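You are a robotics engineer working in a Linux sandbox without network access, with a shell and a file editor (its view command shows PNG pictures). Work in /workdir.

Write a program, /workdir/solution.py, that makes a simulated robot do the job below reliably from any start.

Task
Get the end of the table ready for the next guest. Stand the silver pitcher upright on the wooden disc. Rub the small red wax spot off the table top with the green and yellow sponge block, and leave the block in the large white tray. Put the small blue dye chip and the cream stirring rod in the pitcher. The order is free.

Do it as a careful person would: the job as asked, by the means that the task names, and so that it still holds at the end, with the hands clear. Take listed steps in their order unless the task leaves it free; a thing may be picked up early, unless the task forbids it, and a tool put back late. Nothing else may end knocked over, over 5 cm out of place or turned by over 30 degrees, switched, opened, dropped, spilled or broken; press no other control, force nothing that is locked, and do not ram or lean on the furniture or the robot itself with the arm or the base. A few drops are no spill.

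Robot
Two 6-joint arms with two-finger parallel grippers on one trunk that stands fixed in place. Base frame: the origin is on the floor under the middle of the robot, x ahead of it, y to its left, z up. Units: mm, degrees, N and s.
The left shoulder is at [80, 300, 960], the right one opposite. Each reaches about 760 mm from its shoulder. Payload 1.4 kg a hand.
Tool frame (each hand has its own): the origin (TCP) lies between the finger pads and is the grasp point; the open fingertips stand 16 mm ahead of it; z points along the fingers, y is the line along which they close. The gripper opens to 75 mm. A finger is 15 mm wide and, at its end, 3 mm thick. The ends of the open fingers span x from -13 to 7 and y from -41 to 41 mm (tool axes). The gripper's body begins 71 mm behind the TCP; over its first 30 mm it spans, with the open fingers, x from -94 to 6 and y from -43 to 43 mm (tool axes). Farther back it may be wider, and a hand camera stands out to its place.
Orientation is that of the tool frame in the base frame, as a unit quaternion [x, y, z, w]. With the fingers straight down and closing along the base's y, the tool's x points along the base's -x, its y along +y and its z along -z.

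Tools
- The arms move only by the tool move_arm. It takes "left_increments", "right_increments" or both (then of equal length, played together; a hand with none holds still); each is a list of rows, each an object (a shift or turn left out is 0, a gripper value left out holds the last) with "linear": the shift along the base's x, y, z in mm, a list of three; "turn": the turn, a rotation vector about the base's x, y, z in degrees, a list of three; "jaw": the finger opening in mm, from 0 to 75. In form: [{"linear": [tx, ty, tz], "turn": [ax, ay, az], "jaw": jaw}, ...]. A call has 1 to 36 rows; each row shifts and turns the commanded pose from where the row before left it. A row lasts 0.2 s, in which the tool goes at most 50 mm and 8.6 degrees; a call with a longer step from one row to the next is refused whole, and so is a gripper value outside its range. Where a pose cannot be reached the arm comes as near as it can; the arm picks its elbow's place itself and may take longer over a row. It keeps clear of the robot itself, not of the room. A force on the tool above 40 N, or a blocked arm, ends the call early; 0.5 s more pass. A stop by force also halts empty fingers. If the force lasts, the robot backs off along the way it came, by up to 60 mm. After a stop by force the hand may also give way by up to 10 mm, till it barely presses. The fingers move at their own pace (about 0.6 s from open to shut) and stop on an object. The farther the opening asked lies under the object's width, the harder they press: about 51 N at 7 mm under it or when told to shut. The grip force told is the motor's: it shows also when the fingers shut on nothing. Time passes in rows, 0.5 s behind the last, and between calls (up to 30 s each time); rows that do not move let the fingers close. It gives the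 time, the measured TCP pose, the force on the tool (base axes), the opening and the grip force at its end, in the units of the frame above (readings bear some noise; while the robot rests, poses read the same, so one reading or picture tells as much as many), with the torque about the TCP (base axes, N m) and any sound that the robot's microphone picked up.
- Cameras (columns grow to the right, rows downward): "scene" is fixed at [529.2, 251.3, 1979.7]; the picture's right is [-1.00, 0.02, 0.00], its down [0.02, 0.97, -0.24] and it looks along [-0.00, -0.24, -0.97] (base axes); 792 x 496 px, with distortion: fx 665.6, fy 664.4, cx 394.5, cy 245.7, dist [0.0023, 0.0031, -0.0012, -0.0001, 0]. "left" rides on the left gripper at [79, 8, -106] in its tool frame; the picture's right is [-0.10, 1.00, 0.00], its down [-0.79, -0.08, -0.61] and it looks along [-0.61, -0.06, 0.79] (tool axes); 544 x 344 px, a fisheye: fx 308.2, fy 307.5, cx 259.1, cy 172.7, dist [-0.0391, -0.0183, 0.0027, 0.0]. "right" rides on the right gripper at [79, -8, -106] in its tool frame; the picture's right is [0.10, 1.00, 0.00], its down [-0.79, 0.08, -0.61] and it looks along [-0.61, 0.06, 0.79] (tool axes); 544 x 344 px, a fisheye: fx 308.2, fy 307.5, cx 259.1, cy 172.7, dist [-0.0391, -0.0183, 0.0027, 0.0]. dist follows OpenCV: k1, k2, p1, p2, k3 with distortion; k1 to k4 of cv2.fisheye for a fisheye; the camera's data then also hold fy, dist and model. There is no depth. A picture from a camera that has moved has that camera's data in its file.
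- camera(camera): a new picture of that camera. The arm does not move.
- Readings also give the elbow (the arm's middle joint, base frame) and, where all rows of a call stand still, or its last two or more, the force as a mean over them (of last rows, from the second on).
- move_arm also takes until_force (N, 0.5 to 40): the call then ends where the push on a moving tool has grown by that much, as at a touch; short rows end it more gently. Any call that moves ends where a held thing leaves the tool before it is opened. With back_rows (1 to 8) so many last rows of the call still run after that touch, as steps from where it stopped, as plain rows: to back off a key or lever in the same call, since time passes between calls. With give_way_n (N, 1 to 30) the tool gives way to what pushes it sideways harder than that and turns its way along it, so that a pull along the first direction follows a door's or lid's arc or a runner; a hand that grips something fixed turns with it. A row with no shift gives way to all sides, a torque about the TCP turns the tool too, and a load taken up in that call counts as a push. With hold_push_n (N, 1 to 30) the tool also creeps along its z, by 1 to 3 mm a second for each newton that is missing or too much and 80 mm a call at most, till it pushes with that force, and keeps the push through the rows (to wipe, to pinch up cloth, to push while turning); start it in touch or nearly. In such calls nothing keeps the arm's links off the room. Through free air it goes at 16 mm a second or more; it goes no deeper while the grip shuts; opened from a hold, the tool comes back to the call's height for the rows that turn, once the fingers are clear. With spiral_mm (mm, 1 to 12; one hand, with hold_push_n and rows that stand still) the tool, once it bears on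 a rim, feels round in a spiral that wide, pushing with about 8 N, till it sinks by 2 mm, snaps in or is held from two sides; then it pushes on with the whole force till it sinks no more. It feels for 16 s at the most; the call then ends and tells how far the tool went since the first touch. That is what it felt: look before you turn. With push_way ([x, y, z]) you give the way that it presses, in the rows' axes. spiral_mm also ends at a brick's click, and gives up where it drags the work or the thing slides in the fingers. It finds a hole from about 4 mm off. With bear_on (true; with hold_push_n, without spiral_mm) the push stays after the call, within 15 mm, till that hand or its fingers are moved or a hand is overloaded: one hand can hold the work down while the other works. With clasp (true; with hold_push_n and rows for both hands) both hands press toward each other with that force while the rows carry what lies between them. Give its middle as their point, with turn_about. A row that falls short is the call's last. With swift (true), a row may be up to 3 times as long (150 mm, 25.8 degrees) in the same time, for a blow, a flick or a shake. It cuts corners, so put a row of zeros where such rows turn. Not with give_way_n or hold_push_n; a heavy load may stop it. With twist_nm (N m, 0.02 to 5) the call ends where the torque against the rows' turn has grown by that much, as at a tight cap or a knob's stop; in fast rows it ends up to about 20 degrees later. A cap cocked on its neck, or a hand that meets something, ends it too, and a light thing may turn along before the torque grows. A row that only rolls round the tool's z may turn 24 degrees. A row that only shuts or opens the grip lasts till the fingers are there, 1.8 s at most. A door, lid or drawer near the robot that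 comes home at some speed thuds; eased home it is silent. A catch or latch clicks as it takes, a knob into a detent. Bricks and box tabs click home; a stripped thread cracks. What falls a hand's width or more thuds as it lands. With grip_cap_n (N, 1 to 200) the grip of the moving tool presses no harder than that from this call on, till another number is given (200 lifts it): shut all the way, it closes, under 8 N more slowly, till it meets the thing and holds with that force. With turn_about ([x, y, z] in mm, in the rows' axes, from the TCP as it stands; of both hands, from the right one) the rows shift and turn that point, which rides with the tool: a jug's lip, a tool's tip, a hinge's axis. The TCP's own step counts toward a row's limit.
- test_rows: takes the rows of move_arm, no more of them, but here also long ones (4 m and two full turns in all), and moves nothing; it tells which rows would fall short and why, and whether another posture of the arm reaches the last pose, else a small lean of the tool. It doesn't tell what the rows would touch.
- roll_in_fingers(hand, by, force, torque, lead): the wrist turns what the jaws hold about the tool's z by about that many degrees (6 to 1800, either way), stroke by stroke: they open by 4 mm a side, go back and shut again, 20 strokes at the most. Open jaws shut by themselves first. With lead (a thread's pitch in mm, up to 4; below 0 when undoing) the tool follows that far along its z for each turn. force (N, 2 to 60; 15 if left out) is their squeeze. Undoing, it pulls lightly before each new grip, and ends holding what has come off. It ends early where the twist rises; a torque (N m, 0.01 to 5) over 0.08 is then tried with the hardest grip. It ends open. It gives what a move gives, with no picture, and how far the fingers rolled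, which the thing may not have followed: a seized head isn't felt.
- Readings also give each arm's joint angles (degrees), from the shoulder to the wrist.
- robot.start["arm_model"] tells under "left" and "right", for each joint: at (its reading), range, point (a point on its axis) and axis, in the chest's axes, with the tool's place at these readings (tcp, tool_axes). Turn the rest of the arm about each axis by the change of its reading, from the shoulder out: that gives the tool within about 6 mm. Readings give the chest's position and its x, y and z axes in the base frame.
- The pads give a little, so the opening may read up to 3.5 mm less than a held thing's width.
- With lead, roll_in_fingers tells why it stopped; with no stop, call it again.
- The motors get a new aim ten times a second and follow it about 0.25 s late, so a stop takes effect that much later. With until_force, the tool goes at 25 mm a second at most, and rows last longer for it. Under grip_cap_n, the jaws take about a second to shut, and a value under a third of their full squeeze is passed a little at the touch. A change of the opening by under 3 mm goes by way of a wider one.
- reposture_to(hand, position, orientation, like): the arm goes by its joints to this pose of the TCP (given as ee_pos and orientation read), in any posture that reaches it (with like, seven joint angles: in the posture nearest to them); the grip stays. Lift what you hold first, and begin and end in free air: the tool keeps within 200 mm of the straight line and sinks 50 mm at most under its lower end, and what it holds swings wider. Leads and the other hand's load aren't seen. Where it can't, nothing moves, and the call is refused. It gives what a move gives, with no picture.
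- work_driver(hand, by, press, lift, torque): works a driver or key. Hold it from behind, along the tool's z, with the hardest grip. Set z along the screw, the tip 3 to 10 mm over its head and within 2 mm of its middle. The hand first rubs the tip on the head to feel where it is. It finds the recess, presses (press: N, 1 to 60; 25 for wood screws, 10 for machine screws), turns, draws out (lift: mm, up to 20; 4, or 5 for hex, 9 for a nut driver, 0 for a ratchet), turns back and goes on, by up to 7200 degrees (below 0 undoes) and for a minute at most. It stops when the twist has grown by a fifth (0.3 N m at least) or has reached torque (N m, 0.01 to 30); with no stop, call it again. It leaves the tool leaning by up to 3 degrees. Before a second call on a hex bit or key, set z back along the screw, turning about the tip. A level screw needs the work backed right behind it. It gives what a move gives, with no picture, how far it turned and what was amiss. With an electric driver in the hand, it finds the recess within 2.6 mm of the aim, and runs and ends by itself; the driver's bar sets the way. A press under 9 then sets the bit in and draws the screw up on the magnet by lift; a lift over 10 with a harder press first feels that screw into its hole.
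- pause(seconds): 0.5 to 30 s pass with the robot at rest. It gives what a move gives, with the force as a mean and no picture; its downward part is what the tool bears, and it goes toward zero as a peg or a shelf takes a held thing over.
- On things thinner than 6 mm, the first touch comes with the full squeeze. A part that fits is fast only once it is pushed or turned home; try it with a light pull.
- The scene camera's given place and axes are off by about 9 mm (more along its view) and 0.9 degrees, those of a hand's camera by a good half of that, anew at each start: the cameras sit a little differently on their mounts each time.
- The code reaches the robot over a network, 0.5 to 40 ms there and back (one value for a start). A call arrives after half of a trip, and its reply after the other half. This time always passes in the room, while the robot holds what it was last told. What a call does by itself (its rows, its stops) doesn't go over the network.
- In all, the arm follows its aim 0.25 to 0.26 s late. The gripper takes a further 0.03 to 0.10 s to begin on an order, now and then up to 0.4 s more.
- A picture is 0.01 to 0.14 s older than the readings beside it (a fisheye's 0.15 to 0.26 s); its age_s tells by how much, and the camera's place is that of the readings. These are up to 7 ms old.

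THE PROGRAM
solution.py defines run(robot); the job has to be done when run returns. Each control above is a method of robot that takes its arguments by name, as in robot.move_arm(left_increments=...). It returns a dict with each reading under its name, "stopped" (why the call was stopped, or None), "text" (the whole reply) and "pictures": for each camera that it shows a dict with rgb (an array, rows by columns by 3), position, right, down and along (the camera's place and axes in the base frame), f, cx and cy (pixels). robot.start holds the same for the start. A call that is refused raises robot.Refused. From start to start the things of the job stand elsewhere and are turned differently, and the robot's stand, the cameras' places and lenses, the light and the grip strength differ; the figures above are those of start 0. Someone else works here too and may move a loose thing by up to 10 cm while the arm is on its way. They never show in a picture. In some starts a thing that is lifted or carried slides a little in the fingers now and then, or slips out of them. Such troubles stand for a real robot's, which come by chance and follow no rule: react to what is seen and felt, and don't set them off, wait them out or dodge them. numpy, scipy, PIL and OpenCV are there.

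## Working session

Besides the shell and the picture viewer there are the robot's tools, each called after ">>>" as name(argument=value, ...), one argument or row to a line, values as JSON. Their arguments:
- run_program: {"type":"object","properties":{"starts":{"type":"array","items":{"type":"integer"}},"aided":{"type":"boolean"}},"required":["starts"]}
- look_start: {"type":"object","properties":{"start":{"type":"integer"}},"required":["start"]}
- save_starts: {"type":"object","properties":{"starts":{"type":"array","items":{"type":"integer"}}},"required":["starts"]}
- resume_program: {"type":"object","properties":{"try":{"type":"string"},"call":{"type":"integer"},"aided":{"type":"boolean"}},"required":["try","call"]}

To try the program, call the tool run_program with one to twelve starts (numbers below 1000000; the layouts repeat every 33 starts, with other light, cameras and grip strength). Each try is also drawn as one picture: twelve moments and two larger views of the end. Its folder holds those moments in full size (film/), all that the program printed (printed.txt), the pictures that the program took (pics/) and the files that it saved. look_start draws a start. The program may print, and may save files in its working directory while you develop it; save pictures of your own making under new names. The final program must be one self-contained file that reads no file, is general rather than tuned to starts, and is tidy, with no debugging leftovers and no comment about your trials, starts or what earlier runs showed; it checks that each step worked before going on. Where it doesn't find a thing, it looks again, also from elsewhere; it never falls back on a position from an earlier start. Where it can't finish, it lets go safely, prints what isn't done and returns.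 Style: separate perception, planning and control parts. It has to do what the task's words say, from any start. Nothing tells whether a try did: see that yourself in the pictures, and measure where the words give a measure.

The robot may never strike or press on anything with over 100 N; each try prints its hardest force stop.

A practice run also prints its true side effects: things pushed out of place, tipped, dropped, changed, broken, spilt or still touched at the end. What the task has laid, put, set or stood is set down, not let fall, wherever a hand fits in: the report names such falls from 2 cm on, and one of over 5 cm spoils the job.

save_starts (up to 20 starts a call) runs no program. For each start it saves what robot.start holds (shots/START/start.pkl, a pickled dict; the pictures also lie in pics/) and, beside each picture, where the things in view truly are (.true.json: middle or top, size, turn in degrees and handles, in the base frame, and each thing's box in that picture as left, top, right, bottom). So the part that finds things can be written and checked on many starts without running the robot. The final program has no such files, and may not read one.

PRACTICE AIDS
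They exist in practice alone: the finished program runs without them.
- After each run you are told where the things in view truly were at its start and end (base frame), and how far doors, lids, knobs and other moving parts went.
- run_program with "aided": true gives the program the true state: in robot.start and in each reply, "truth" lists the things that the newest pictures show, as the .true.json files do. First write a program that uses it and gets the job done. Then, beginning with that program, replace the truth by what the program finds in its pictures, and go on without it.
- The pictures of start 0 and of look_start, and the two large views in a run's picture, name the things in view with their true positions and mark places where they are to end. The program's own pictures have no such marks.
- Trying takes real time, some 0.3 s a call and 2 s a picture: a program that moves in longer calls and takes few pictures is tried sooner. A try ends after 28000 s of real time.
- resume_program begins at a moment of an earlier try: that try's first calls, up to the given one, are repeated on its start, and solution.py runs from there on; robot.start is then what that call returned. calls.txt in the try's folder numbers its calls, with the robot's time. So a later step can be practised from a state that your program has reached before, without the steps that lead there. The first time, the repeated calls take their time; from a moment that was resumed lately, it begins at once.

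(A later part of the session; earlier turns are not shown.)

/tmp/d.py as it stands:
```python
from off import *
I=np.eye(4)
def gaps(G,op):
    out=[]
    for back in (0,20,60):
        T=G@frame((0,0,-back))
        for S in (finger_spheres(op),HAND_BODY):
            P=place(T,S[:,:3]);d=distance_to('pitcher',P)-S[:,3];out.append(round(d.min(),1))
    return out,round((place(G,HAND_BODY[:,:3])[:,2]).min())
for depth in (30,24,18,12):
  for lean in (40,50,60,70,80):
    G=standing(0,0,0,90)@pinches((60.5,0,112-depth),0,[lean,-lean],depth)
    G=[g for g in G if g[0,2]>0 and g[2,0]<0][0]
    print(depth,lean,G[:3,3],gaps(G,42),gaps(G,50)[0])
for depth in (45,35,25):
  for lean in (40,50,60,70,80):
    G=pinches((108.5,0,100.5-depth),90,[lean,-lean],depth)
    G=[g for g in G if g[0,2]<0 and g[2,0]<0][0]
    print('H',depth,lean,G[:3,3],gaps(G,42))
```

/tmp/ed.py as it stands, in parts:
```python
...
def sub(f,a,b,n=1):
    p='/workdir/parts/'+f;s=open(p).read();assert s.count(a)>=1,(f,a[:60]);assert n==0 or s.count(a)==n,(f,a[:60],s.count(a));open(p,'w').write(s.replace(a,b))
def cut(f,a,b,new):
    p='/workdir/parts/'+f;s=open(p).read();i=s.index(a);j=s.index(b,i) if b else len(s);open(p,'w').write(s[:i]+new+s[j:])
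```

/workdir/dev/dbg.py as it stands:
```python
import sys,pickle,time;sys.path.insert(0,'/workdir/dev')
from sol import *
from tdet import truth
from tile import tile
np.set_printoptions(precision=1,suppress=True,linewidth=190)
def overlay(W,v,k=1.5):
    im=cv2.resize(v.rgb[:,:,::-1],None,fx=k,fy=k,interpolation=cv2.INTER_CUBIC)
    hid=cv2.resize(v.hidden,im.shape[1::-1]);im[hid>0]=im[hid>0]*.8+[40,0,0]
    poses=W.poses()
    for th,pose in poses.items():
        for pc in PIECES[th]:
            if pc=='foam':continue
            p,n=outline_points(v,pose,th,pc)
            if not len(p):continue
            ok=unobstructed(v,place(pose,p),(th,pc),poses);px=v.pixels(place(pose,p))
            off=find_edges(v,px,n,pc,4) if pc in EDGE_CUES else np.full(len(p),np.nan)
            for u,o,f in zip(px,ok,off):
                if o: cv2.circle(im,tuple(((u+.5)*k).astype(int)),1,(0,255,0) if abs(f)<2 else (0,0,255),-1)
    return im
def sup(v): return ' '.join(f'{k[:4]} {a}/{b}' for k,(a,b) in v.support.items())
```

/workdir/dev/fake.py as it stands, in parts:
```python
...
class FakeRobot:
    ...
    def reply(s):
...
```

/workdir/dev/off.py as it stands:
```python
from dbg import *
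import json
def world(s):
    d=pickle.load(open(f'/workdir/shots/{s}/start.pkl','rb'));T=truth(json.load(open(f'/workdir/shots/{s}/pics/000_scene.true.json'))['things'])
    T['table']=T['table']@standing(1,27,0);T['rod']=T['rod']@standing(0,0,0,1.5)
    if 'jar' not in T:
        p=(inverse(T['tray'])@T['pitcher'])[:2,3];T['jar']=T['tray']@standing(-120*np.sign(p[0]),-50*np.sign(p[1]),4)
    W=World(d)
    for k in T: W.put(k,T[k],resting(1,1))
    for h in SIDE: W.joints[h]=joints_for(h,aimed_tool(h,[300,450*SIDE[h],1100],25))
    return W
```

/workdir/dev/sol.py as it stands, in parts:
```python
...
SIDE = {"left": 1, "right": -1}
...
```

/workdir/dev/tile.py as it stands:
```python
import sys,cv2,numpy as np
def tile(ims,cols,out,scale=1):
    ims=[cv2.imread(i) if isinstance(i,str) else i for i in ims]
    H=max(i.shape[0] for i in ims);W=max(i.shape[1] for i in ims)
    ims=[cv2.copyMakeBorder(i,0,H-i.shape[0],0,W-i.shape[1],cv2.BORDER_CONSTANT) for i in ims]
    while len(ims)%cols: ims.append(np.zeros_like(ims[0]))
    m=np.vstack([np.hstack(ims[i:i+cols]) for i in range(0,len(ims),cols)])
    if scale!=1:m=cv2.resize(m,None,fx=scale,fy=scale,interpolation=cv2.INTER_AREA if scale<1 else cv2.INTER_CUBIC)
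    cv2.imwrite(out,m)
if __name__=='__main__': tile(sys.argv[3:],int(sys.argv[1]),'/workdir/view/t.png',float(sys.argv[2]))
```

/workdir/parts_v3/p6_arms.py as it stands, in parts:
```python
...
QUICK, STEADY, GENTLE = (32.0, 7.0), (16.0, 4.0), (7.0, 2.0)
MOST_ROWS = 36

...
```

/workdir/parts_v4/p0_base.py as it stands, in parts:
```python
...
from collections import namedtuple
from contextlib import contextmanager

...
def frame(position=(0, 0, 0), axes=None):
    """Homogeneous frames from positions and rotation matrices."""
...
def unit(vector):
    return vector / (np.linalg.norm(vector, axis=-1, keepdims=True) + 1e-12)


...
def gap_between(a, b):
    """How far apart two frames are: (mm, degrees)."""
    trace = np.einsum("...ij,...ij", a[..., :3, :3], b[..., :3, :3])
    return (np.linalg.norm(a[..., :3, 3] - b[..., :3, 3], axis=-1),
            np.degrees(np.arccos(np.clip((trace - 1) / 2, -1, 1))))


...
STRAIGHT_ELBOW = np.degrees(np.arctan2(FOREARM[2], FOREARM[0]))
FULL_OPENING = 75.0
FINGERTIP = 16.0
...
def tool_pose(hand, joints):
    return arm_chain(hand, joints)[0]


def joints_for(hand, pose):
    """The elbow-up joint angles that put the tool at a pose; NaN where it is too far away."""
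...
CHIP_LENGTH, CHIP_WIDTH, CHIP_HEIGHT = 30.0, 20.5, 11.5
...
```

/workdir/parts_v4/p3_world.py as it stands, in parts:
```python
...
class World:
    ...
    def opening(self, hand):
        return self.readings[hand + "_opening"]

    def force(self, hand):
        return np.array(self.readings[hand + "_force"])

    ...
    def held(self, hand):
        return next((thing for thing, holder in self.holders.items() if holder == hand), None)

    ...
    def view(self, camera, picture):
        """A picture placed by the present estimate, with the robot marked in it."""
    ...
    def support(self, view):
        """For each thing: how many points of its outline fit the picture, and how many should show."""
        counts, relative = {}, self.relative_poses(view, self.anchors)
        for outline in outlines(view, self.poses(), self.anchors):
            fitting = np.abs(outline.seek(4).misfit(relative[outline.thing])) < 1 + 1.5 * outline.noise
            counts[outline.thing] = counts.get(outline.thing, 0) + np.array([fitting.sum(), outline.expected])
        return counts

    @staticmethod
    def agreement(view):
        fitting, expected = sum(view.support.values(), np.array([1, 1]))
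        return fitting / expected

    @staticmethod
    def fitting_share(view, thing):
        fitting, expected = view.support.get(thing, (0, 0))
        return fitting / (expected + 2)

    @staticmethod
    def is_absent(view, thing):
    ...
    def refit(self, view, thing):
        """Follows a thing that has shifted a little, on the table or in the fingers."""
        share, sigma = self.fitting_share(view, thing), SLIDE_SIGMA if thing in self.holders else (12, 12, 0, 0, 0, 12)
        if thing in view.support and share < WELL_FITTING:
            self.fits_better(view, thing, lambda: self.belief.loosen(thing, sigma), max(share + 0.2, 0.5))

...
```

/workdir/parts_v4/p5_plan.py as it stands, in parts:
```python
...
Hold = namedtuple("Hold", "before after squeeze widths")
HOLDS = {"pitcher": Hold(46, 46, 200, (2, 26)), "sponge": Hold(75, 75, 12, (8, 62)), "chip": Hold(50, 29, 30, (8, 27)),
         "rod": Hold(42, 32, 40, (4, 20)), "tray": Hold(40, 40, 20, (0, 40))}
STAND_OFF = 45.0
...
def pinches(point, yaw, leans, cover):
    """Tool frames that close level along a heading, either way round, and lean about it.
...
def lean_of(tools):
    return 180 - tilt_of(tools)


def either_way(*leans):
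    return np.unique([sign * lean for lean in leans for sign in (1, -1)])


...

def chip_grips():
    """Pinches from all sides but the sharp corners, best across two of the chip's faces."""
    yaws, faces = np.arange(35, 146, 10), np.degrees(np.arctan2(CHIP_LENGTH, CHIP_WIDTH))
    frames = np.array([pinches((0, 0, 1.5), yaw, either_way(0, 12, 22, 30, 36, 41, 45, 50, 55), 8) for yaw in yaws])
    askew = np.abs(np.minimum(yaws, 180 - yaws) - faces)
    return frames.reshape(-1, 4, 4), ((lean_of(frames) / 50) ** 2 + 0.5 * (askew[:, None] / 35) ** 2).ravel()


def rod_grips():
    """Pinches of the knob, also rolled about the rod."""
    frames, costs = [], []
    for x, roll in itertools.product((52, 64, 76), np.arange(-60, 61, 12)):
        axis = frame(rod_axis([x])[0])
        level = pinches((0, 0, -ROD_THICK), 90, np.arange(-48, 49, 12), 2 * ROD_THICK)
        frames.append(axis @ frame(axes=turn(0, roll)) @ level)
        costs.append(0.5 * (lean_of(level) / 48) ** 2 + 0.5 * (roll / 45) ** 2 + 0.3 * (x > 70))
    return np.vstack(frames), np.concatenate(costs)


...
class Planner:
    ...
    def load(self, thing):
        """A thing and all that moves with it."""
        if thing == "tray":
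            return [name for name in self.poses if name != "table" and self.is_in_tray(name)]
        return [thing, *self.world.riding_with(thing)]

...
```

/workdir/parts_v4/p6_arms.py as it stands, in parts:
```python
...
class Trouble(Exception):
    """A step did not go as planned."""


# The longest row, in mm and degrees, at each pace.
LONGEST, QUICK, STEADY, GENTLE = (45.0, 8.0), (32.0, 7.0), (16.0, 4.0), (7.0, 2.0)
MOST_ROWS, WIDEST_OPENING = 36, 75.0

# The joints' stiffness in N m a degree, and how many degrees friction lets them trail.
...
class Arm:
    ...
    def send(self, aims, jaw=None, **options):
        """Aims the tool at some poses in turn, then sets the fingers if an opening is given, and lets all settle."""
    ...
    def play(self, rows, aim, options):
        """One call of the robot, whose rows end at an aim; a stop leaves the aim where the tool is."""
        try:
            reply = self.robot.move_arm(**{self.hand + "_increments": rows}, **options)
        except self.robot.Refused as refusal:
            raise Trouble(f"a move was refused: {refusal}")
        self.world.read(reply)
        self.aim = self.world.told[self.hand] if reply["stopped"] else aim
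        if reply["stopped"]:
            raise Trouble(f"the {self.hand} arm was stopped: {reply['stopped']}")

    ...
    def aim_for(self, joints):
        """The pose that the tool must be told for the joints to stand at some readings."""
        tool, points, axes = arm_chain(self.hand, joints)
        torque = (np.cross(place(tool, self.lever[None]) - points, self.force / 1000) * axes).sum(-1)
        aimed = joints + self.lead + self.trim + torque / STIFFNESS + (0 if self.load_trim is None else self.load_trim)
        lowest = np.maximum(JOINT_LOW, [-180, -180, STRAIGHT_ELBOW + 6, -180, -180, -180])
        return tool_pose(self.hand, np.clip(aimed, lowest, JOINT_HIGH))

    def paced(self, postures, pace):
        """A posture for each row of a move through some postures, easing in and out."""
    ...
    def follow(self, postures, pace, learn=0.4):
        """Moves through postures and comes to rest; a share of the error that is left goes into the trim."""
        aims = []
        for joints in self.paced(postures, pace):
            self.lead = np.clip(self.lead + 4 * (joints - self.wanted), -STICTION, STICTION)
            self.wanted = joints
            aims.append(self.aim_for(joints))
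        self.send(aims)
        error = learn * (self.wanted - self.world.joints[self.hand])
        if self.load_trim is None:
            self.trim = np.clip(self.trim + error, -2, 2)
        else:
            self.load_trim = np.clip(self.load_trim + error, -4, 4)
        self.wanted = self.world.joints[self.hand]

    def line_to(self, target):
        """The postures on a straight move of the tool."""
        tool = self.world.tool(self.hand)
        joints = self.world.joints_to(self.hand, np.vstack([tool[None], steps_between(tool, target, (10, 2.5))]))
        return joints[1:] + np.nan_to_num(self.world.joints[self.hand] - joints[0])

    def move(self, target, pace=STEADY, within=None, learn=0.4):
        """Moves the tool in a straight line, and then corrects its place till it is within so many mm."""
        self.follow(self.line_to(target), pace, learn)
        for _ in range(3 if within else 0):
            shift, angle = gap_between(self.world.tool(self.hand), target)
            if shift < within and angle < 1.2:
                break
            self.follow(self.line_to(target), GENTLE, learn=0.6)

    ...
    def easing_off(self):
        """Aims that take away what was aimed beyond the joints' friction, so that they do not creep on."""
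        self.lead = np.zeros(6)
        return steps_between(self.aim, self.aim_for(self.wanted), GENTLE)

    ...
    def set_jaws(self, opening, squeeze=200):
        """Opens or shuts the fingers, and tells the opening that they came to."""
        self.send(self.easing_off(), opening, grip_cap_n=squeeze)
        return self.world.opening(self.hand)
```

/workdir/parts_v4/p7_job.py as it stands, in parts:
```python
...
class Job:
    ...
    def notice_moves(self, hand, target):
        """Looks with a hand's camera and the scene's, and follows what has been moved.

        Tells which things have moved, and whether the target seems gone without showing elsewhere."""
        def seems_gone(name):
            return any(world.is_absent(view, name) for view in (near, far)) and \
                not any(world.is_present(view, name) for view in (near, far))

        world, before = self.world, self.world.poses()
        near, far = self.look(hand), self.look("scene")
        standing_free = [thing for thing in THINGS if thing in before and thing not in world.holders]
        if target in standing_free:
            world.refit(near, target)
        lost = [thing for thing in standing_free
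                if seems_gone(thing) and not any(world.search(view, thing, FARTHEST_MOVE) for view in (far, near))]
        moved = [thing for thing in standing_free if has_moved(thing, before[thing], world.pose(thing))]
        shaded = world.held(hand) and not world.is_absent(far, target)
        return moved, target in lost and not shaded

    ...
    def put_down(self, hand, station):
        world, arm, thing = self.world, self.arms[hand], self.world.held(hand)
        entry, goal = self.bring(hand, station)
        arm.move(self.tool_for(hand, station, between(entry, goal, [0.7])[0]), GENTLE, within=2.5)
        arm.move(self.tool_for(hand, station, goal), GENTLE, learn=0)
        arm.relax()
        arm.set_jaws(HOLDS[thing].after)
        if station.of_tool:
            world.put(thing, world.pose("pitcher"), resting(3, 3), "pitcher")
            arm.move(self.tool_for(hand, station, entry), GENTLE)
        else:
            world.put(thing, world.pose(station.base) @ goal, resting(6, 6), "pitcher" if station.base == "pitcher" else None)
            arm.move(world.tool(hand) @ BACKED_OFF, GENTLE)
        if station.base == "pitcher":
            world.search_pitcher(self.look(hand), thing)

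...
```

```bash
cd /workdir/dev && cat > gaps.py <<'EOF'
from dbg import *
import glob
rows=[]
for f in sorted(glob.glob('/workdir/runs/01[0-9]_*/log.pkl')):
    L=pickle.load(open(f,'rb'));new='019_' in f
    for i,e in enumerate(L):
        r=e['rep'];h=e['h']
        if new:
            nx=[x for x in L[i+1:i+30] if x['h']==h]
            if not nx: continue
            aim=nx[0]['aim']
        else: aim=e['aim']
        T=frame(r[h+'_ee_pos'],Rotation.from_quat(r[h+'_orientation']).as_matrix())
        g=gap_between(aim,T)
        rows.append((g[0],g[1],f.split('/')[-2],e['n'],e['held'],(r['stopped'] or '')[:50],np.round(joints_for(h,aim)-np.delete(r[h+'_joint angles'],2),1),r[h+'_force']))
rows.sort(key=lambda r:-r[0])
print(len(rows))
for r in rows[:32]: print('%.0f %.1f'%r[:2],*r[2:])
print('stops')
for r in rows:
    if 'block' in r[5]: print('%.0f %.1f'%r[:2],*r[2:])
print(np.percentile([r[0] for r in rows if r[4]=='pitcher'],[50,90,99]),np.percentile([r[0] for r in rows if r[4] is None],[50,90,99]))
EOF
python3 gaps.py | cut -c1-190
```

```text
5112
399 122.9 013_start9220 136 None stopped in row 5 (right hand): the force on the to [-55.6 -12.8 -45.2  79.1   7.1  69.6] [-0.3, 0.6, -0.5]
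275 65.0 013_start5133 84 pitcher stopped in row 8 (right hand): the held thing left [ 46.3  23.1 -21.6  14.   90.3  67. ] [-7.3, 3.9, -6.8]
158 41.3 010_start3 74 rod  [ 16.4   2.1  18.8 -38.3  -1.2 -28.5] [3.0, -0.9, 3.8]
105 3.6 013_start11272 245 None stopped in row 3 (left hand): the force on the too [  0.9  -2.7 -18.7  19.9  -0.2  -3.4] [2.8, -2.1, 1.6]
93 3.4 013_start11272 244 None  [  0.9  -1.7 -17.   16.4   0.4  -3.3] [0.6, 0.0, -1.4]
84 3.7 013_start11272 235 None  [ -0.2   3.4 -23.   18.6  -0.9  -3.6] [-1.8, -2.0, -1.9]
83 3.6 013_start11272 233 None  [ -0.3   4.6 -23.9  18.3  -0.3  -3.8] [-1.6, -1.6, -2.9]
80 3.4 013_start11272 237 None  [  1.4   3.8 -23.7  19.1   1.6  -2.8] [-4.1, 4.2, -1.9]
79 3.6 013_start11272 240 None  [  1.1  -0.7 -16.2  16.1   1.   -3.2] [-5.7, 3.0, -0.8]
79 2.7 013_start11272 236 None  [  0.   -2.  -15.9  17.4  -0.2  -2.7] [0.1, -0.3, 1.2]
77 3.8 013_start11272 243 None  [  0.9  -0.6 -16.1  16.    0.7  -3.5] [-6.2, 3.4, -0.8]
75 2.4 013_start11272 232 None  [ 0.4 -5.6 -7.7 13.3  1.4 -2.1] [-1.5, -0.1, 1.2]
75 11.8 013_start11272 119 pitcher stopped in row 5 (left hand): the arm was blocked; [-0.  -2.6 -3.  -6.2  1.3 -0.6] [-0.2, -0.2, -1.4]
70 13.0 013_start9220 117 pitcher  [-0.  -3.3 -2.9 -6.5  1.5  0.6] [3.0, -1.2, -2.0]
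69 12.6 013_start9220 116 pitcher  [-0.1 -3.8 -2.6 -5.8  1.5  0.5] [0.0, -0.2, -3.9]
66 11.1 013_start10246 214 pitcher  [ 1.3 -4.5 -1.7 -4.2  4.3 -3.3] [-1.1, -1.6, -4.0]
65 10.9 013_start10246 213 pitcher  [ 1.3 -4.5 -1.5 -4.1  4.6 -3.3] [-0.1, 0.5, -3.3]
63 11.2 013_start10246 94 pitcher  [-0.  -3.4 -1.6 -5.4  0.5 -2.4] [4.8, -0.6, -0.9]
63 10.6 013_start10246 218 pitcher  [ 0.8 -4.8 -0.6 -4.3  4.4 -3. ] [4.0, 2.5, -1.4]
62 11.2 013_start10246 93 pitcher  [ 0.2 -3.9 -0.8 -5.7  0.8 -2.3] [4.9, -2.1, -0.9]
62 10.5 013_start10246 212 pitcher  [ 1.3 -4.5 -1.5 -3.6  4.4 -3.3] [6.0, 0.7, -0.1]
61 10.5 013_start10246 219 pitcher  [ 0.7 -5.   0.2 -5.   4.3 -2.8] [3.8, 2.1, -2.3]
58 11.1 013_start10246 202 pitcher  [-2.2 -4.8 -2.2 -2.2 -6.7 -0.3] [-0.6, 1.0, -3.7]
57 10.0 013_start10246 211 pitcher  [ 1.1 -4.1 -1.4 -3.5  4.4 -3.2] [3.4, 1.2, -0.1]
57 11.3 013_start9220 118 pitcher  [-0.1 -2.2 -2.  -7.   1.4  0.4] [-4.5, 0.4, -4.0]
56 8.9 013_start10246 102 pitcher  [ 1.4 -2.8 -4.7  0.9  6.4 -4.5] [-0.1, -0.8, -4.3]
56 10.2 013_start10246 215 pitcher  [ 1.2 -3.9 -0.7 -4.7  4.5 -3.4] [2.9, 1.8, 0.0]
56 9.6 013_start10246 208 pitcher  [ 1.2 -2.5 -3.4 -2.6  4.6 -2.2] [-6.5, -2.8, -3.7]
56 8.7 013_start10246 103 pitcher  [ 1.4 -2.5 -5.1  1.6  6.5 -4.5] [4.3, 4.3, -1.3]
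55 10.5 013_start10246 203 pitcher  [-2.2 -4.2 -2.3 -2.3 -6.9  0.1] [4.1, 1.0, -1.5]
54 8.6 013_start10246 104 pitcher  [ 1.3 -2.2 -5.2  1.2  6.2 -4.6] [7.4, 7.4, 1.5]
54 9.9 013_start10246 95 pitcher  [-0.1 -2.2 -1.8 -5.1  0.5 -2.3] [-2.4, 1.4, -3.7]
stops
75 11.8 013_start11272 119 pitcher stopped in row 5 (left hand): the arm was blocked; [-0.  -2.6 -3.  -6.2  1.3 -0.6] [-0.2, -0.2, -1.4]
53 8.8 013_start11272 118 pitcher stopped in row 8 (left hand): the arm was blocked; [ 0.2 -2.2 -1.5 -5.   1.   0. ] [-0.4, 0.1, -0.7]
52 8.4 013_start11272 120 pitcher stopped in row 4 (left hand): the arm was blocked; [-0.  -2.  -2.  -4.5  1.  -0.3] [-0.1, -0.3, -0.1]
0 0.0 019_start14242 211 rod stopped in row 4 (left hand): the arm was blocked; [-0. -0. -0. -0.  0.  0.] [-1.2, -0.5, -0.7]
[15.5 32.7 62.2] [ 4.2  8.9 43.1]
```

```bash
cd /workdir/dev && cat > gaps.py <<'EOF'
from dbg import *
import glob
rows=[]
for f in sorted(glob.glob('/workdir/runs/01[0-9]_*/log.pkl')):
    L=pickle.load(open(f,'rb'));new='019_' in f
    for h in SIDE:
        M=[e for e in L if e['h']==h]
        for i in range(1,len(M)-1):
            e=M[i];r=e['rep'];p=M[i-1]
            a0,a1=(e['aim'],M[i+1]['aim']) if new else (p['aim'],e['aim'])
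            p0,p1=np.array(p['rep'][h+'_ee_pos']),np.array(r[h+'_ee_pos'])
            if p['rep']['stopped']: a0=frame(p0)
            g=np.linalg.norm(a1[:3,3]-p1);g0=np.linalg.norm(a0[:3,3]-p0);c=(a1-a0)[:3,3]
            if e['last'] and (g>22 or r['stopped']) and np.linalg.norm(c)<150: rows.append((g-g0,g,np.linalg.norm(c),(p1-p0)@unit(c),f.split('/')[-2],e['n'],e['rows'],e['held'],(r['stopped'] or '')[30:55],np.delete(r[h+'_joint angles'],2)))
rows.sort(key=lambda r:-r[0])
print(len(rows))
for r in rows[:24]: print('grow %.0f gap %.0f cmd %.0f moved %.0f'%r[:4],*r[4:])
print()
rows.sort(key=lambda r:r[3]/(r[2]+1e-9))
for r in [r for r in rows if r[2]>12][:16]: print('grow %.0f gap %.0f cmd %.0f moved %.0f'%r[:4],*r[4:])
EOF
python3 gaps.py | cut -c1-190
```

```text
350
grow 75 gap 75 cmd 64 moved -10 013_start11272 119 5 pitcher the arm was blocked; the  [ 63.5  27.   85.1   2.7 111.6  11.6]
grow 52 gap 52 cmd 53 moved 0 013_start11272 120 4 pitcher the arm was blocked; the  [ 63.5  27.   84.6   3.9 111.5  11.6]
grow 51 gap 53 cmd 73 moved 18 013_start11272 118 8 pitcher the arm was blocked; the  [ 63.5  26.8  86.2  -2.1 112.   11.3]
grow 46 gap 69 cmd 127 moved 82 013_start9220 116 16 pitcher  [-10.3  20.1  80.4  35.8 105.8  10.7]
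grow 44 gap 62 cmd 124 moved 81 013_start10246 93 17 pitcher  [-12.2  24.1  73.8  28.6  78.8 -12.6]
grow 43 gap 75 cmd 49 moved 1 013_start11272 232 11 None  [  3.8  48.5  71.8 -30.5   2.3 116.2]
grow 38 gap 42 cmd 69 moved 25 013_start11272 261 8 pitcher  [ 38.5  50.7  49.3  12.4 115.7   8.4]
grow 36 gap 36 cmd 4 moved -25 013_start9220 93 8 None  [-10.7  13.5  97.9   7.3 107.2   6.3]
grow 35 gap 36 cmd 68 moved 32 019_start8190 109 8 pitcher  [48.2 29.1 80.5 14.8 84.  -1. ]
grow 35 gap 37 cmd 102 moved 64 013_start12297 49 13 pitcher  [ 24.8  47.1  61.  -11.   47.2 -11.9]
grow 34 gap 36 cmd 117 moved 79 013_start1030 66 13 pitcher  [ 2.1 34.6 65.9  9.9 88.3 -5.6]
grow 31 gap 32 cmd 106 moved 76 019_start9220 61 13 pitcher  [-10.2  11.8  99.2   5.7 108.5   6. ]
grow 30 gap 37 cmd 107 moved 64 012_start7 24 12 pitcher  [ 2.2 35.2 64.9 15.2 87.1 -7.1]
grow 30 gap 30 cmd 5 moved -23 013_start10246 70 7 None  [-14.3  33.8  58.   35.7  75.  -15.4]
grow 30 gap 32 cmd 104 moved 71 019_start4109 103 13 pitcher  [ 29.4  32.3  65.7  12.2  62.9 -15.3]
grow 30 gap 37 cmd 113 moved 70 012_start4 57 14 pitcher  [ -0.1  39.1  59.5   7.1 123.2  21.2]
grow 29 gap 31 cmd 64 moved 35 019_start12297 149 8 pitcher  [ 37.4  -8.9 130.3  -6.7  94.8   2.6]
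grow 29 gap 31 cmd 63 moved 34 011_start1 100 7 pitcher  [ 45.7 -12.2 133.4  -8.   94.7   2.3]
grow 28 gap 31 cmd 99 moved 69 019_start15250 80 13 pitcher  [ -8.8  31.   60.5  30.6 109.3  23.2]
grow 28 gap 33 cmd 63 moved 35 012_start1 100 7 pitcher  [ 45.1 -12.3 133.3  -7.5  94.1   2.4]
grow 28 gap 33 cmd 109 moved 71 019_start12297 58 13 pitcher  [ 13.   34.4  63.7   9.8 110.2  13.3]
grow 27 gap 30 cmd 103 moved 73 013_start7192 104 13 pitcher  [  5.4  32.8  61.4  21.3  66.8 -21. ]
grow 27 gap 32 cmd 104 moved 69 013_start4109 230 13 pitcher  [ 34.4  31.6  63.4  20.  109.7  19.9]
grow 27 gap 30 cmd 66 moved 39 013_start6166 194 8 pitcher  [ 41.2 -19.9 138.   -7.4  91.5   0.9]

grow 75 gap 75 cmd 64 moved -10 013_start11272 119 5 pitcher the arm was blocked; the  [ 63.5  27.   85.1   2.7 111.6  11.6]
grow 15 gap 56 cmd 13 moved -2 013_start10246 102 5 pitcher  [ 40.8  43.3  49.3  60.3 113.5  30.2]
grow -38 gap 23 cmd 35 moved -3 013_start10246 220 7 pitcher  [19.1 36.2 69.7 34.3 94.2 13.8]
grow 52 gap 52 cmd 53 moved 0 013_start11272 120 4 pitcher the arm was blocked; the  [ 63.5  27.   84.6   3.9 111.5  11.6]
grow 43 gap 75 cmd 49 moved 1 013_start11272 232 11 None  [  3.8  48.5  71.8 -30.5   2.3 116.2]
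grow 11 gap 44 cmd 16 moved 1 013_start11272 225 7 rod  [  2.7  40.3  73.    0.7   9.1 108.5]
grow 22 gap 32 cmd 25 moved 2 013_start6166 241 9 pitcher  [26.1 32.7 73.3  2.6 74.  -9.3]
grow 16 gap 93 cmd 17 moved 1 013_start11272 244 16 None  [ 32.9  37.5  73.5  22.  120.9  30.8]
grow 13 gap 45 cmd 14 moved 1 013_start6166 242 9 pitcher  [26.3 32.8 73.7  1.7 74.2 -9.1]
grow 12 gap 33 cmd 14 moved 2 013_start11272 307 4 pitcher  [ 37.7  47.2  52.8  18.3 106.6   6.1]
grow 11 gap 43 cmd 13 moved 2 013_start11272 184 4 pitcher  [ 37.9  47.4  55.7  15.7 107.    5.7]
grow -26 gap 24 cmd 31 moved 4 013_start9220 115 8 None  [-10.5  24.3  90.8  26.4 106.1  10.7]
grow -9 gap 35 cmd 14 moved 3 013_start9220 128 4 pitcher  [ 10.5  31.   78.   55.5  50.  -71.4]
grow 12 gap 22 cmd 17 moved 4 012_start0 92 4 pitcher  [ 12.8  37.1  49.6  59.4  64.3 -36.2]
grow 51 gap 53 cmd 73 moved 18 013_start11272 118 8 pitcher the arm was blocked; the  [ 63.5  26.8  86.2  -2.1 112.   11.3]
grow -12 gap 27 cmd 17 moved 4 012_start4 155 4 pitcher  [18.  48.6 56.2  5.9 79.3 -9.8]
```

```bash
cd /workdir/dev && python3 - <<'EOF'
from dbg import *
L=pickle.load(open('/workdir/runs/019_start14242/log.pkl','rb'))
for e in L:
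    if e['n'] in (209,210,211,212):
        print(e['n'],e['first'],e['lead'],e['trim'],e['lt'],e['force']);
        a=tool_pose('left',e['wanted']+e['lead']+e['trim']);print('   aim',a[:3,3],'wanted',tool_pose('left',e['wanted'])[:3,3])
        if e['n']==211: print(e['rep']['text'][:900])
EOF
```

```text
209 {'linear': [-5.865521492211656, 3.804566225940789, 3.4743610292027824], 'turn': [0.028047423297717144, -0.4239167133629862, 0.3084916234679282]} [-0.2 -0.6  0.5 -0.4 -0.3 -0.3] [-0.1  0.1 -0.2  0.2 -0.1 -0.1] None [0. 0. 0.]
   aim [ 695.1  216.9 1218.5] wanted [ 697.2  214.4 1215.1]
210 {'linear': [1.5866404947090587, 0.211667637805931, -5.081437388592349], 'turn': [-0.00410016732457553, 0.7011696827859818, 0.11475021417205879]} [-0.1 -0.6  0.5 -0.4  0.3 -0.2] [-0.1 -0.3 -0.1 -0.2 -0.  -0.1] None [0. 0. 0.]
   aim [ 694.6  218.3 1222.5] wanted [ 697.4  214.4 1213.6]
211 {'linear': [-1.4142485906899083, -2.5128719905506784, 8.193936939770992], 'turn': [-0.528609389164549, -0.7754045180180809, -0.14688728986459734]} [ 0.2 -0.6 -0.5 -0.4  0.3  0.3] [-0.1 -0.5 -0.3 -0.3 -0.1  0.1] None [0. 0. 0.]
   aim [ 691.7  214.8 1236.7] wanted [ 697.   215.2 1215.8]
clock: 448.6
left_ee_pos: [695.7, 214.2, 1218.4]
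left_orientation: [-0.116, 0.669, -0.33, 0.655]
left_force: [-1.2, -0.5, -0.7]
left_mean force: [1.99, -0.21, -1.07]
left_wrist_torque: [-0.02, -0.01, -0.01]
left_opening: 15.1
left_finger_force: 38.5
left_joint angles: [1.4, 32.5, 0.0, 59.4, -6.4, 74.5, 37.8]
left_elbow: [221.6, 295.2, 1180.8]
right_ee_pos: [299.5, -449.4, 1105.1]
right_orientation: [0.268, 0.937, -0.063, 0.215]
right_force: [0.0, -0.4, 0.4]
right_mean force: [0.32, 0.3, -1.23]
right_wrist_torque: [-0.03, 0.03, 0.03]
right_opening: 46.1
right_finger_force: 0.1
right_joint angles: [-31.8, -5.7, 0.0, 81.6, 78.2, 90.2, 0.1]
right_elbow: [52.6, -294.6, 1219.9]
left joints allow a turn about the tool's z of: [150.0, -80.0]
chest position: [-0.0, 0.1, 960.0]
chest axes: [[1.0, 0.0, 0.0], [0.0, 1.0, 0.0], [0.0, 0.0, 1.0]]
stops so far: 1
stopped in row 4 (left hand): the arm was
212 {'linear': [-0.12423412785767596, 0.32318550128189827, 8.201797934219712], 'turn': [-0.08019668891787594, -0.48828867510992296, -0.05596116174903174]} [ 0.   0.6 -0.5  0.4  0.   0. ] [-0.1 -0.5 -0.3 -0.3 -0.1  0.1] None [0. 0. 0.]
   aim [ 694.8  214.5 1237.8] wanted [ 695.1  214.  1232.6]
```

```bash
cd /workdir/dev && grep -n "agreement" ../parts/*.py *.py | cut -c1-140; python3 - <<'EOF'
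from ed import *
cut('p5_plan.py','def chip_grips():','def rod_grips():','''def chip_grips():
    """Pinches from all sides: best across two of the chip's faces, and at need across its sharp corners."""
    yaws, faces = np.arange(5, 180, 10), np.degrees(np.arctan2(CHIP_LENGTH, CHIP_WIDTH))
    leans = either_way(0, 12, 22, 30, 36, 41, 45, 49, 52, 55)
    frames = np.array([pinches((0, 0, 1.5), yaw, leans, 8) for yaw in yaws])
    from_corner = np.minimum(yaws, 180 - yaws)[:, None]
    costs = (lean_of(frames) / 50) ** 2 + 0.5 * ((from_corner - faces) / 35) ** 2 + 1.0 * (from_corner < 30)
    return frames.reshape(-1, 4, 4), costs.ravel()


''')
sub('p5_plan.py','''HOLDS = {"pitcher": Hold(46, 46, 200, (2, 26)), "sponge": Hold(75, 75, 12, (8, 62)), "chip": Hold(50, 29, 30, (8, 27)),
         "rod": Hold(42, 32, 40, (4, 20)), "tray": Hold(40, 40, 20, (0, 40))}''','''HOLDS = {"pitcher": Hold(46, 46, 200, (2, 26)), "sponge": Hold(75, 75, 12, (8, 62)), "chip": Hold(50, 29, 30, (8, 33)),
         "rod": Hold(42, 32, 40, (4, 20)), "tray": Hold(40, 40, 20, (0, 40))}''')
sub('p7_job.py','''        arm.set_jaws(HOLDS[thing].after)
        if station.of_tool:''','''        arm.set_jaws(max(HOLDS[thing].after, world.opening(hand) + 8))
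        if station.of_tool:''')
sub('p7_job.py','''        if target in standing_free:
            world.refit(near, target)''','''        if target in standing_free and world.held(hand) != "pitcher":
            world.refit(near, target)''')
sub('p3_world.py','''    @staticmethod
    def agreement(view):
        fitting, expected = sum(view.support.values(), np.array([1, 1]))
        return fitting / expected''','''    def agreement(self, view):
        """How much of the outlines of the standing things fits a picture."""
        counts = [count for thing, count in view.support.items() if thing not in self.holders]
        fitting, expected = sum(counts, np.array([1, 1]))
        return fitting / expected''')
sub('p6_arms.py','''    """A step did not go as planned."""

''','''    """A step did not go as planned."""


class Stalled(Trouble):
    """The arm was stopped as blocked, though it presses on nothing."""

''')
sub('p6_arms.py','MOST_ROWS, WIDEST_OPENING = 36, 75.0','MOST_ROWS = 36')
sub('p6_arms.py','WIDEST_OPENING','FULL_OPENING')
sub('p6_arms.py','''            raise Trouble(f"the {self.hand} arm was stopped: {reply['stopped']}")''','''            stalled = "blocked" in reply["stopped"] and np.linalg.norm(self.world.force(self.hand)) < 8
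            raise (Stalled if stalled else Trouble)(f"the {self.hand} arm was stopped: {reply['stopped']}")''')
sub('p6_arms.py','''        aims = []
        for joints in self.paced(postures, pace):''','''        aims, paced = [], self.paced(postures, pace)
        if gap_between(self.aim, self.aim_for(self.wanted))[0] > 28:
            self.send(self.easing_off())
        for joints in paced:''')
sub('p6_arms.py','''        """Moves through postures and comes to rest; a share of the error that is left goes into the trim."""''','''        """Moves through postures and comes to rest; a share of the error that is left goes into the trim.

        A new load is first taken up on the spot."""''')
sub('p6_arms.py','''            self.follow(self.line_to(target), GENTLE, learn=0.6)''','''            with suppress(Stalled):
                self.follow(self.line_to(target), GENTLE, learn=0.6)''')
sub('p0_base.py','from contextlib import contextmanager','from contextlib import contextmanager, suppress')
EOF
python3 build.py; cat both.sh; cat t_str.py; cat d.py | head -60
```

```text
../parts/p3_world.py:249:        if view.camera in SIDE and self.agreement(view) < 0.5:
../parts/p3_world.py:281:    def agreement(view):
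sol.py:1145:        if view.camera in SIDE and self.agreement(view) < 0.5:
sol.py:1177:    def agreement(view):
t_track.py:18:        print(i,h[0],'%.2f'%W.agreement(v),sup(v),'| innov',np.array(pre) if h in SIDE else '','%.1fs'%(time.process_time()-t0
#!/bin/bash
cd /workdir/dev; export OMP_NUM_THREADS=1 OPENBLAS_NUM_THREADS=1
python3 $1 "${2:-list(range(33))}[0::2]" "${@:3}" > /tmp/a.txt 2>&1 & python3 $1 "${2:-list(range(33))}[1::2]" "${@:3}" > /tmp/b.txt 2>&1; wait; cat /tmp/a.txt /tmp/b.txt | sort -n -s
from off import *
from t_plan import d
def sim(W,n=14):
    W.spot=W.wax=np.array([[96.,-48,0]]);W.seen_inside={'chip','rod'};W.tray_home=inverse(W.pose('table'))@W.pose('tray');o=[];hist=[W.poses()]
    for i in range(n):
        S=Strategy(W)
        if not S.undone(): break
        t=S.next_step()
        if not t.hand: o.append('STUCK '+str(S.undone()));break
        st=t.stations[-1];g=S.poses[st.base]@st.goals[t.choices[-1]]
        o.append(f"{t.thing[:3]}>{'wax>'*(len(t.stations)>1)}{st.base[:3]} {d(t)}"+(f"z{st.goals[t.choices[0]][2,3]:.0f}" if st.of_tool else '')+(f" {flat_distance(g,S.poses['tray']):.0f}mm" if t.thing=='tray' else ''))
        if len(t.stations)>1: W.wax=W.wax[:0]
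        if st.base=='pitcher': W.put(t.thing,g if t.thing=='rod' else S.poses['pitcher'],resting(1,1),'pitcher')
        else:
            A=S.after(t)
            if t.thing=='tray': o[-1]+=f' miss{tray_gap(A.poses["tray"],S.poses["table"]@st.entries[t.choices[0]]):.0f}';W.slides+=1
            for k in S.load(t.thing):
                if k not in W.holders: W.put(k,A.poses[k],resting(1,1))
        hist.append(W.poses())
    else: o.append('LOOP')
    return o,hist
if __name__=='__main__':
  for s in eval(sys.argv[1]):
    t0=time.process_time();o,_=sim(world(s))
    print(s,' | '.join(o),f'{time.process_time()-t0:.0f}s',flush=True)
from fake import *
from rec import d
import traceback
for s in eval(sys.argv[1]):
    J=fake_job(s);W=J.world;t0=time.process_time();o=[]
    J.prepare=lambda:[(J.arms[h].travel(p)) for h in SIDE for p in J.planner().lookouts(h)[:2]+[parked(h)]]
    J.survey=lambda:None;J.notice_moves=lambda *a:([],False);W.search_pitcher=lambda *a:None
    wipe=J.wipe
    def w(h): wipe(h);W.wax=W.wax[:0];W.rubbed_unseen=False
    J.wipe=w;att=J.attempt
    def a(t): o.append(d(t));att(t)
    J.attempt=a
    try: u=J.run()
    except Exception: traceback.print_exc();u='EXC'
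    print(s,' | '.join(o),u,f'{J.robot.t:.0f}s cpu {time.process_time()-t0:.0f}',flush=True)
```

```bash
cd /workdir/dev && (bash both.sh d.py "[0,13]" | cut -c1-400); awk 'length>120 {print FILENAME":"FNR": "$0}' ../parts/*.py | sed 's#../parts/##'
```

```text
0 sponge>wax>table 0.4 r/20 | pitcher>disc 1.4 r/60 | sponge>tray 1.2 r/38 | chip>pitcher 0.4 l/22 | rod>pitcher 0.5 l/27 [] 220s cpu 23
13 sponge>wax>table 0.4 r/20 | pitcher>table 0.0 r/62H | chip>pitcher 1.4 l/49 | rod>pitcher 2.4 l/38 | pitcher>disc 0.0 l/62H | sponge>tray 1.2 r/38 [] 247s cpu 70
p1_see.py:323:     poses = pitcher @ standing(0, 0, 0, yaw) @ at_rim @ standing(0, 0, 0, askew) @ inverse(at_rim) @ leaning_rod(tip_x, 0)
p2_fit.py:149:             return self.view.sample(image, pixels - 4 * self.normals) - self.view.sample(image, pixels + 4 * self.normals)
p3_world.py:239:         return thing != "jar" and (thing not in self.holders or self.holders[thing] in SIDE and thing in ("pitcher", "rod"))
p3_world.py:413:         if unobstructed(view, np.vstack([spot, 1.3 * spot - 0.3 * spot.mean(0)]), ("table", "table"), poses).mean() > 0.98:
p4_space.py:28:         return box_distance(points, (0, 0, SPONGE_HEIGHT / 2), np.array([SPONGE_LENGTH, SPONGE_WIDTH, SPONGE_HEIGHT]) / 2)
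p4_space.py:33:         return np.minimum(segment_distance(points, tip, neck) - ROD_THIN, segment_distance(points, neck, end) - ROD_THICK)
p4_space.py:35:         section = np.stack([box_distance(points[..., :2], 0, (TRAY_LENGTH / 2, TRAY_WIDTH / 2), 30), points[..., 2]], -1)
p4_space.py:52:         box_distance(points, ((PITCHER_LIP + outer) / 2, 0, high - 6), ((outer - PITCHER_LIP) / 2, HANDLE_HALF_WIDTH, 6)),
p4_space.py:71:                                 + [box(HANDLE_X, (-HANDLE_HALF_WIDTH, HANDLE_HALF_WIDTH), np.linspace(*HANDLE_Z, 7))]), 0),
p4_space.py:177:         tools, ends = tool_pose(self.hand, start + share * (goal - start)), tool_pose(self.hand, np.array([start, goal]))
p5_plan.py:92:         walls.append(frame((-TRAY_SLOPE / 3, 0, TRAY_HEIGHT - 13), slope) @ pinches((0, 0, -10), 0, np.arange(-45, 46, 15), 23))
p5_plan.py:294:                 row[kept] = TIPS[tip] + self.reach_cost(hand, tools) + self.room_cost(hand, 20, [tools], self.load(thing))
p5_plan.py:378:         return [joints_for(hand, aimed_tool(hand, base + out * turn(2, toward + s * aside)[:, 0] + up * UP, pitch, s * roll))
p5_plan.py:387:         joints = self.world.rough_joints(hand, frame(tool[:3, 3] + np.linspace(0.25, 1, 4)[:, None, None] * shifts, tool[:3, :3]))
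p5_plan.py:419:         return from_above("table", goals, 30, 2 * strain(self.room_around("sponge", self.poses["table"] @ goals), 12, FAR))
p5_plan.py:475:             return {hand: costs + self.place_bounds(hand, thing, grips, station)[2].min(1, initial=np.inf) for hand in SIDE}
p5_plan.py:494:         far = {hand: (np.maximum(flat_distance(table @ spots, frame(arm_base(hand))) - 430, 0) / 70) ** 2 for hand in SIDE}
p5_plan.py:543:         return strain(self.room_around("tray", between(self.poses["tray"], goal, np.linspace(0.2, 1, 5))), least, 30).max()
p5_plan.py:698:                     then = cheapest(there.sponge_to_tray(), there.tray_back(), there.pitcher_step(), there.tray_nearer())
p7_job.py:264:             world.put(thing, world.pose(station.base) @ goal, resting(6, 6), "pitcher" if station.base == "pitcher" else None)
p7_job.py:274:         room = self.planner().room_around("sponge", shifted(world.pose("sponge"), down[:3, 3] - world.tool(hand)[:3, 3]))
```

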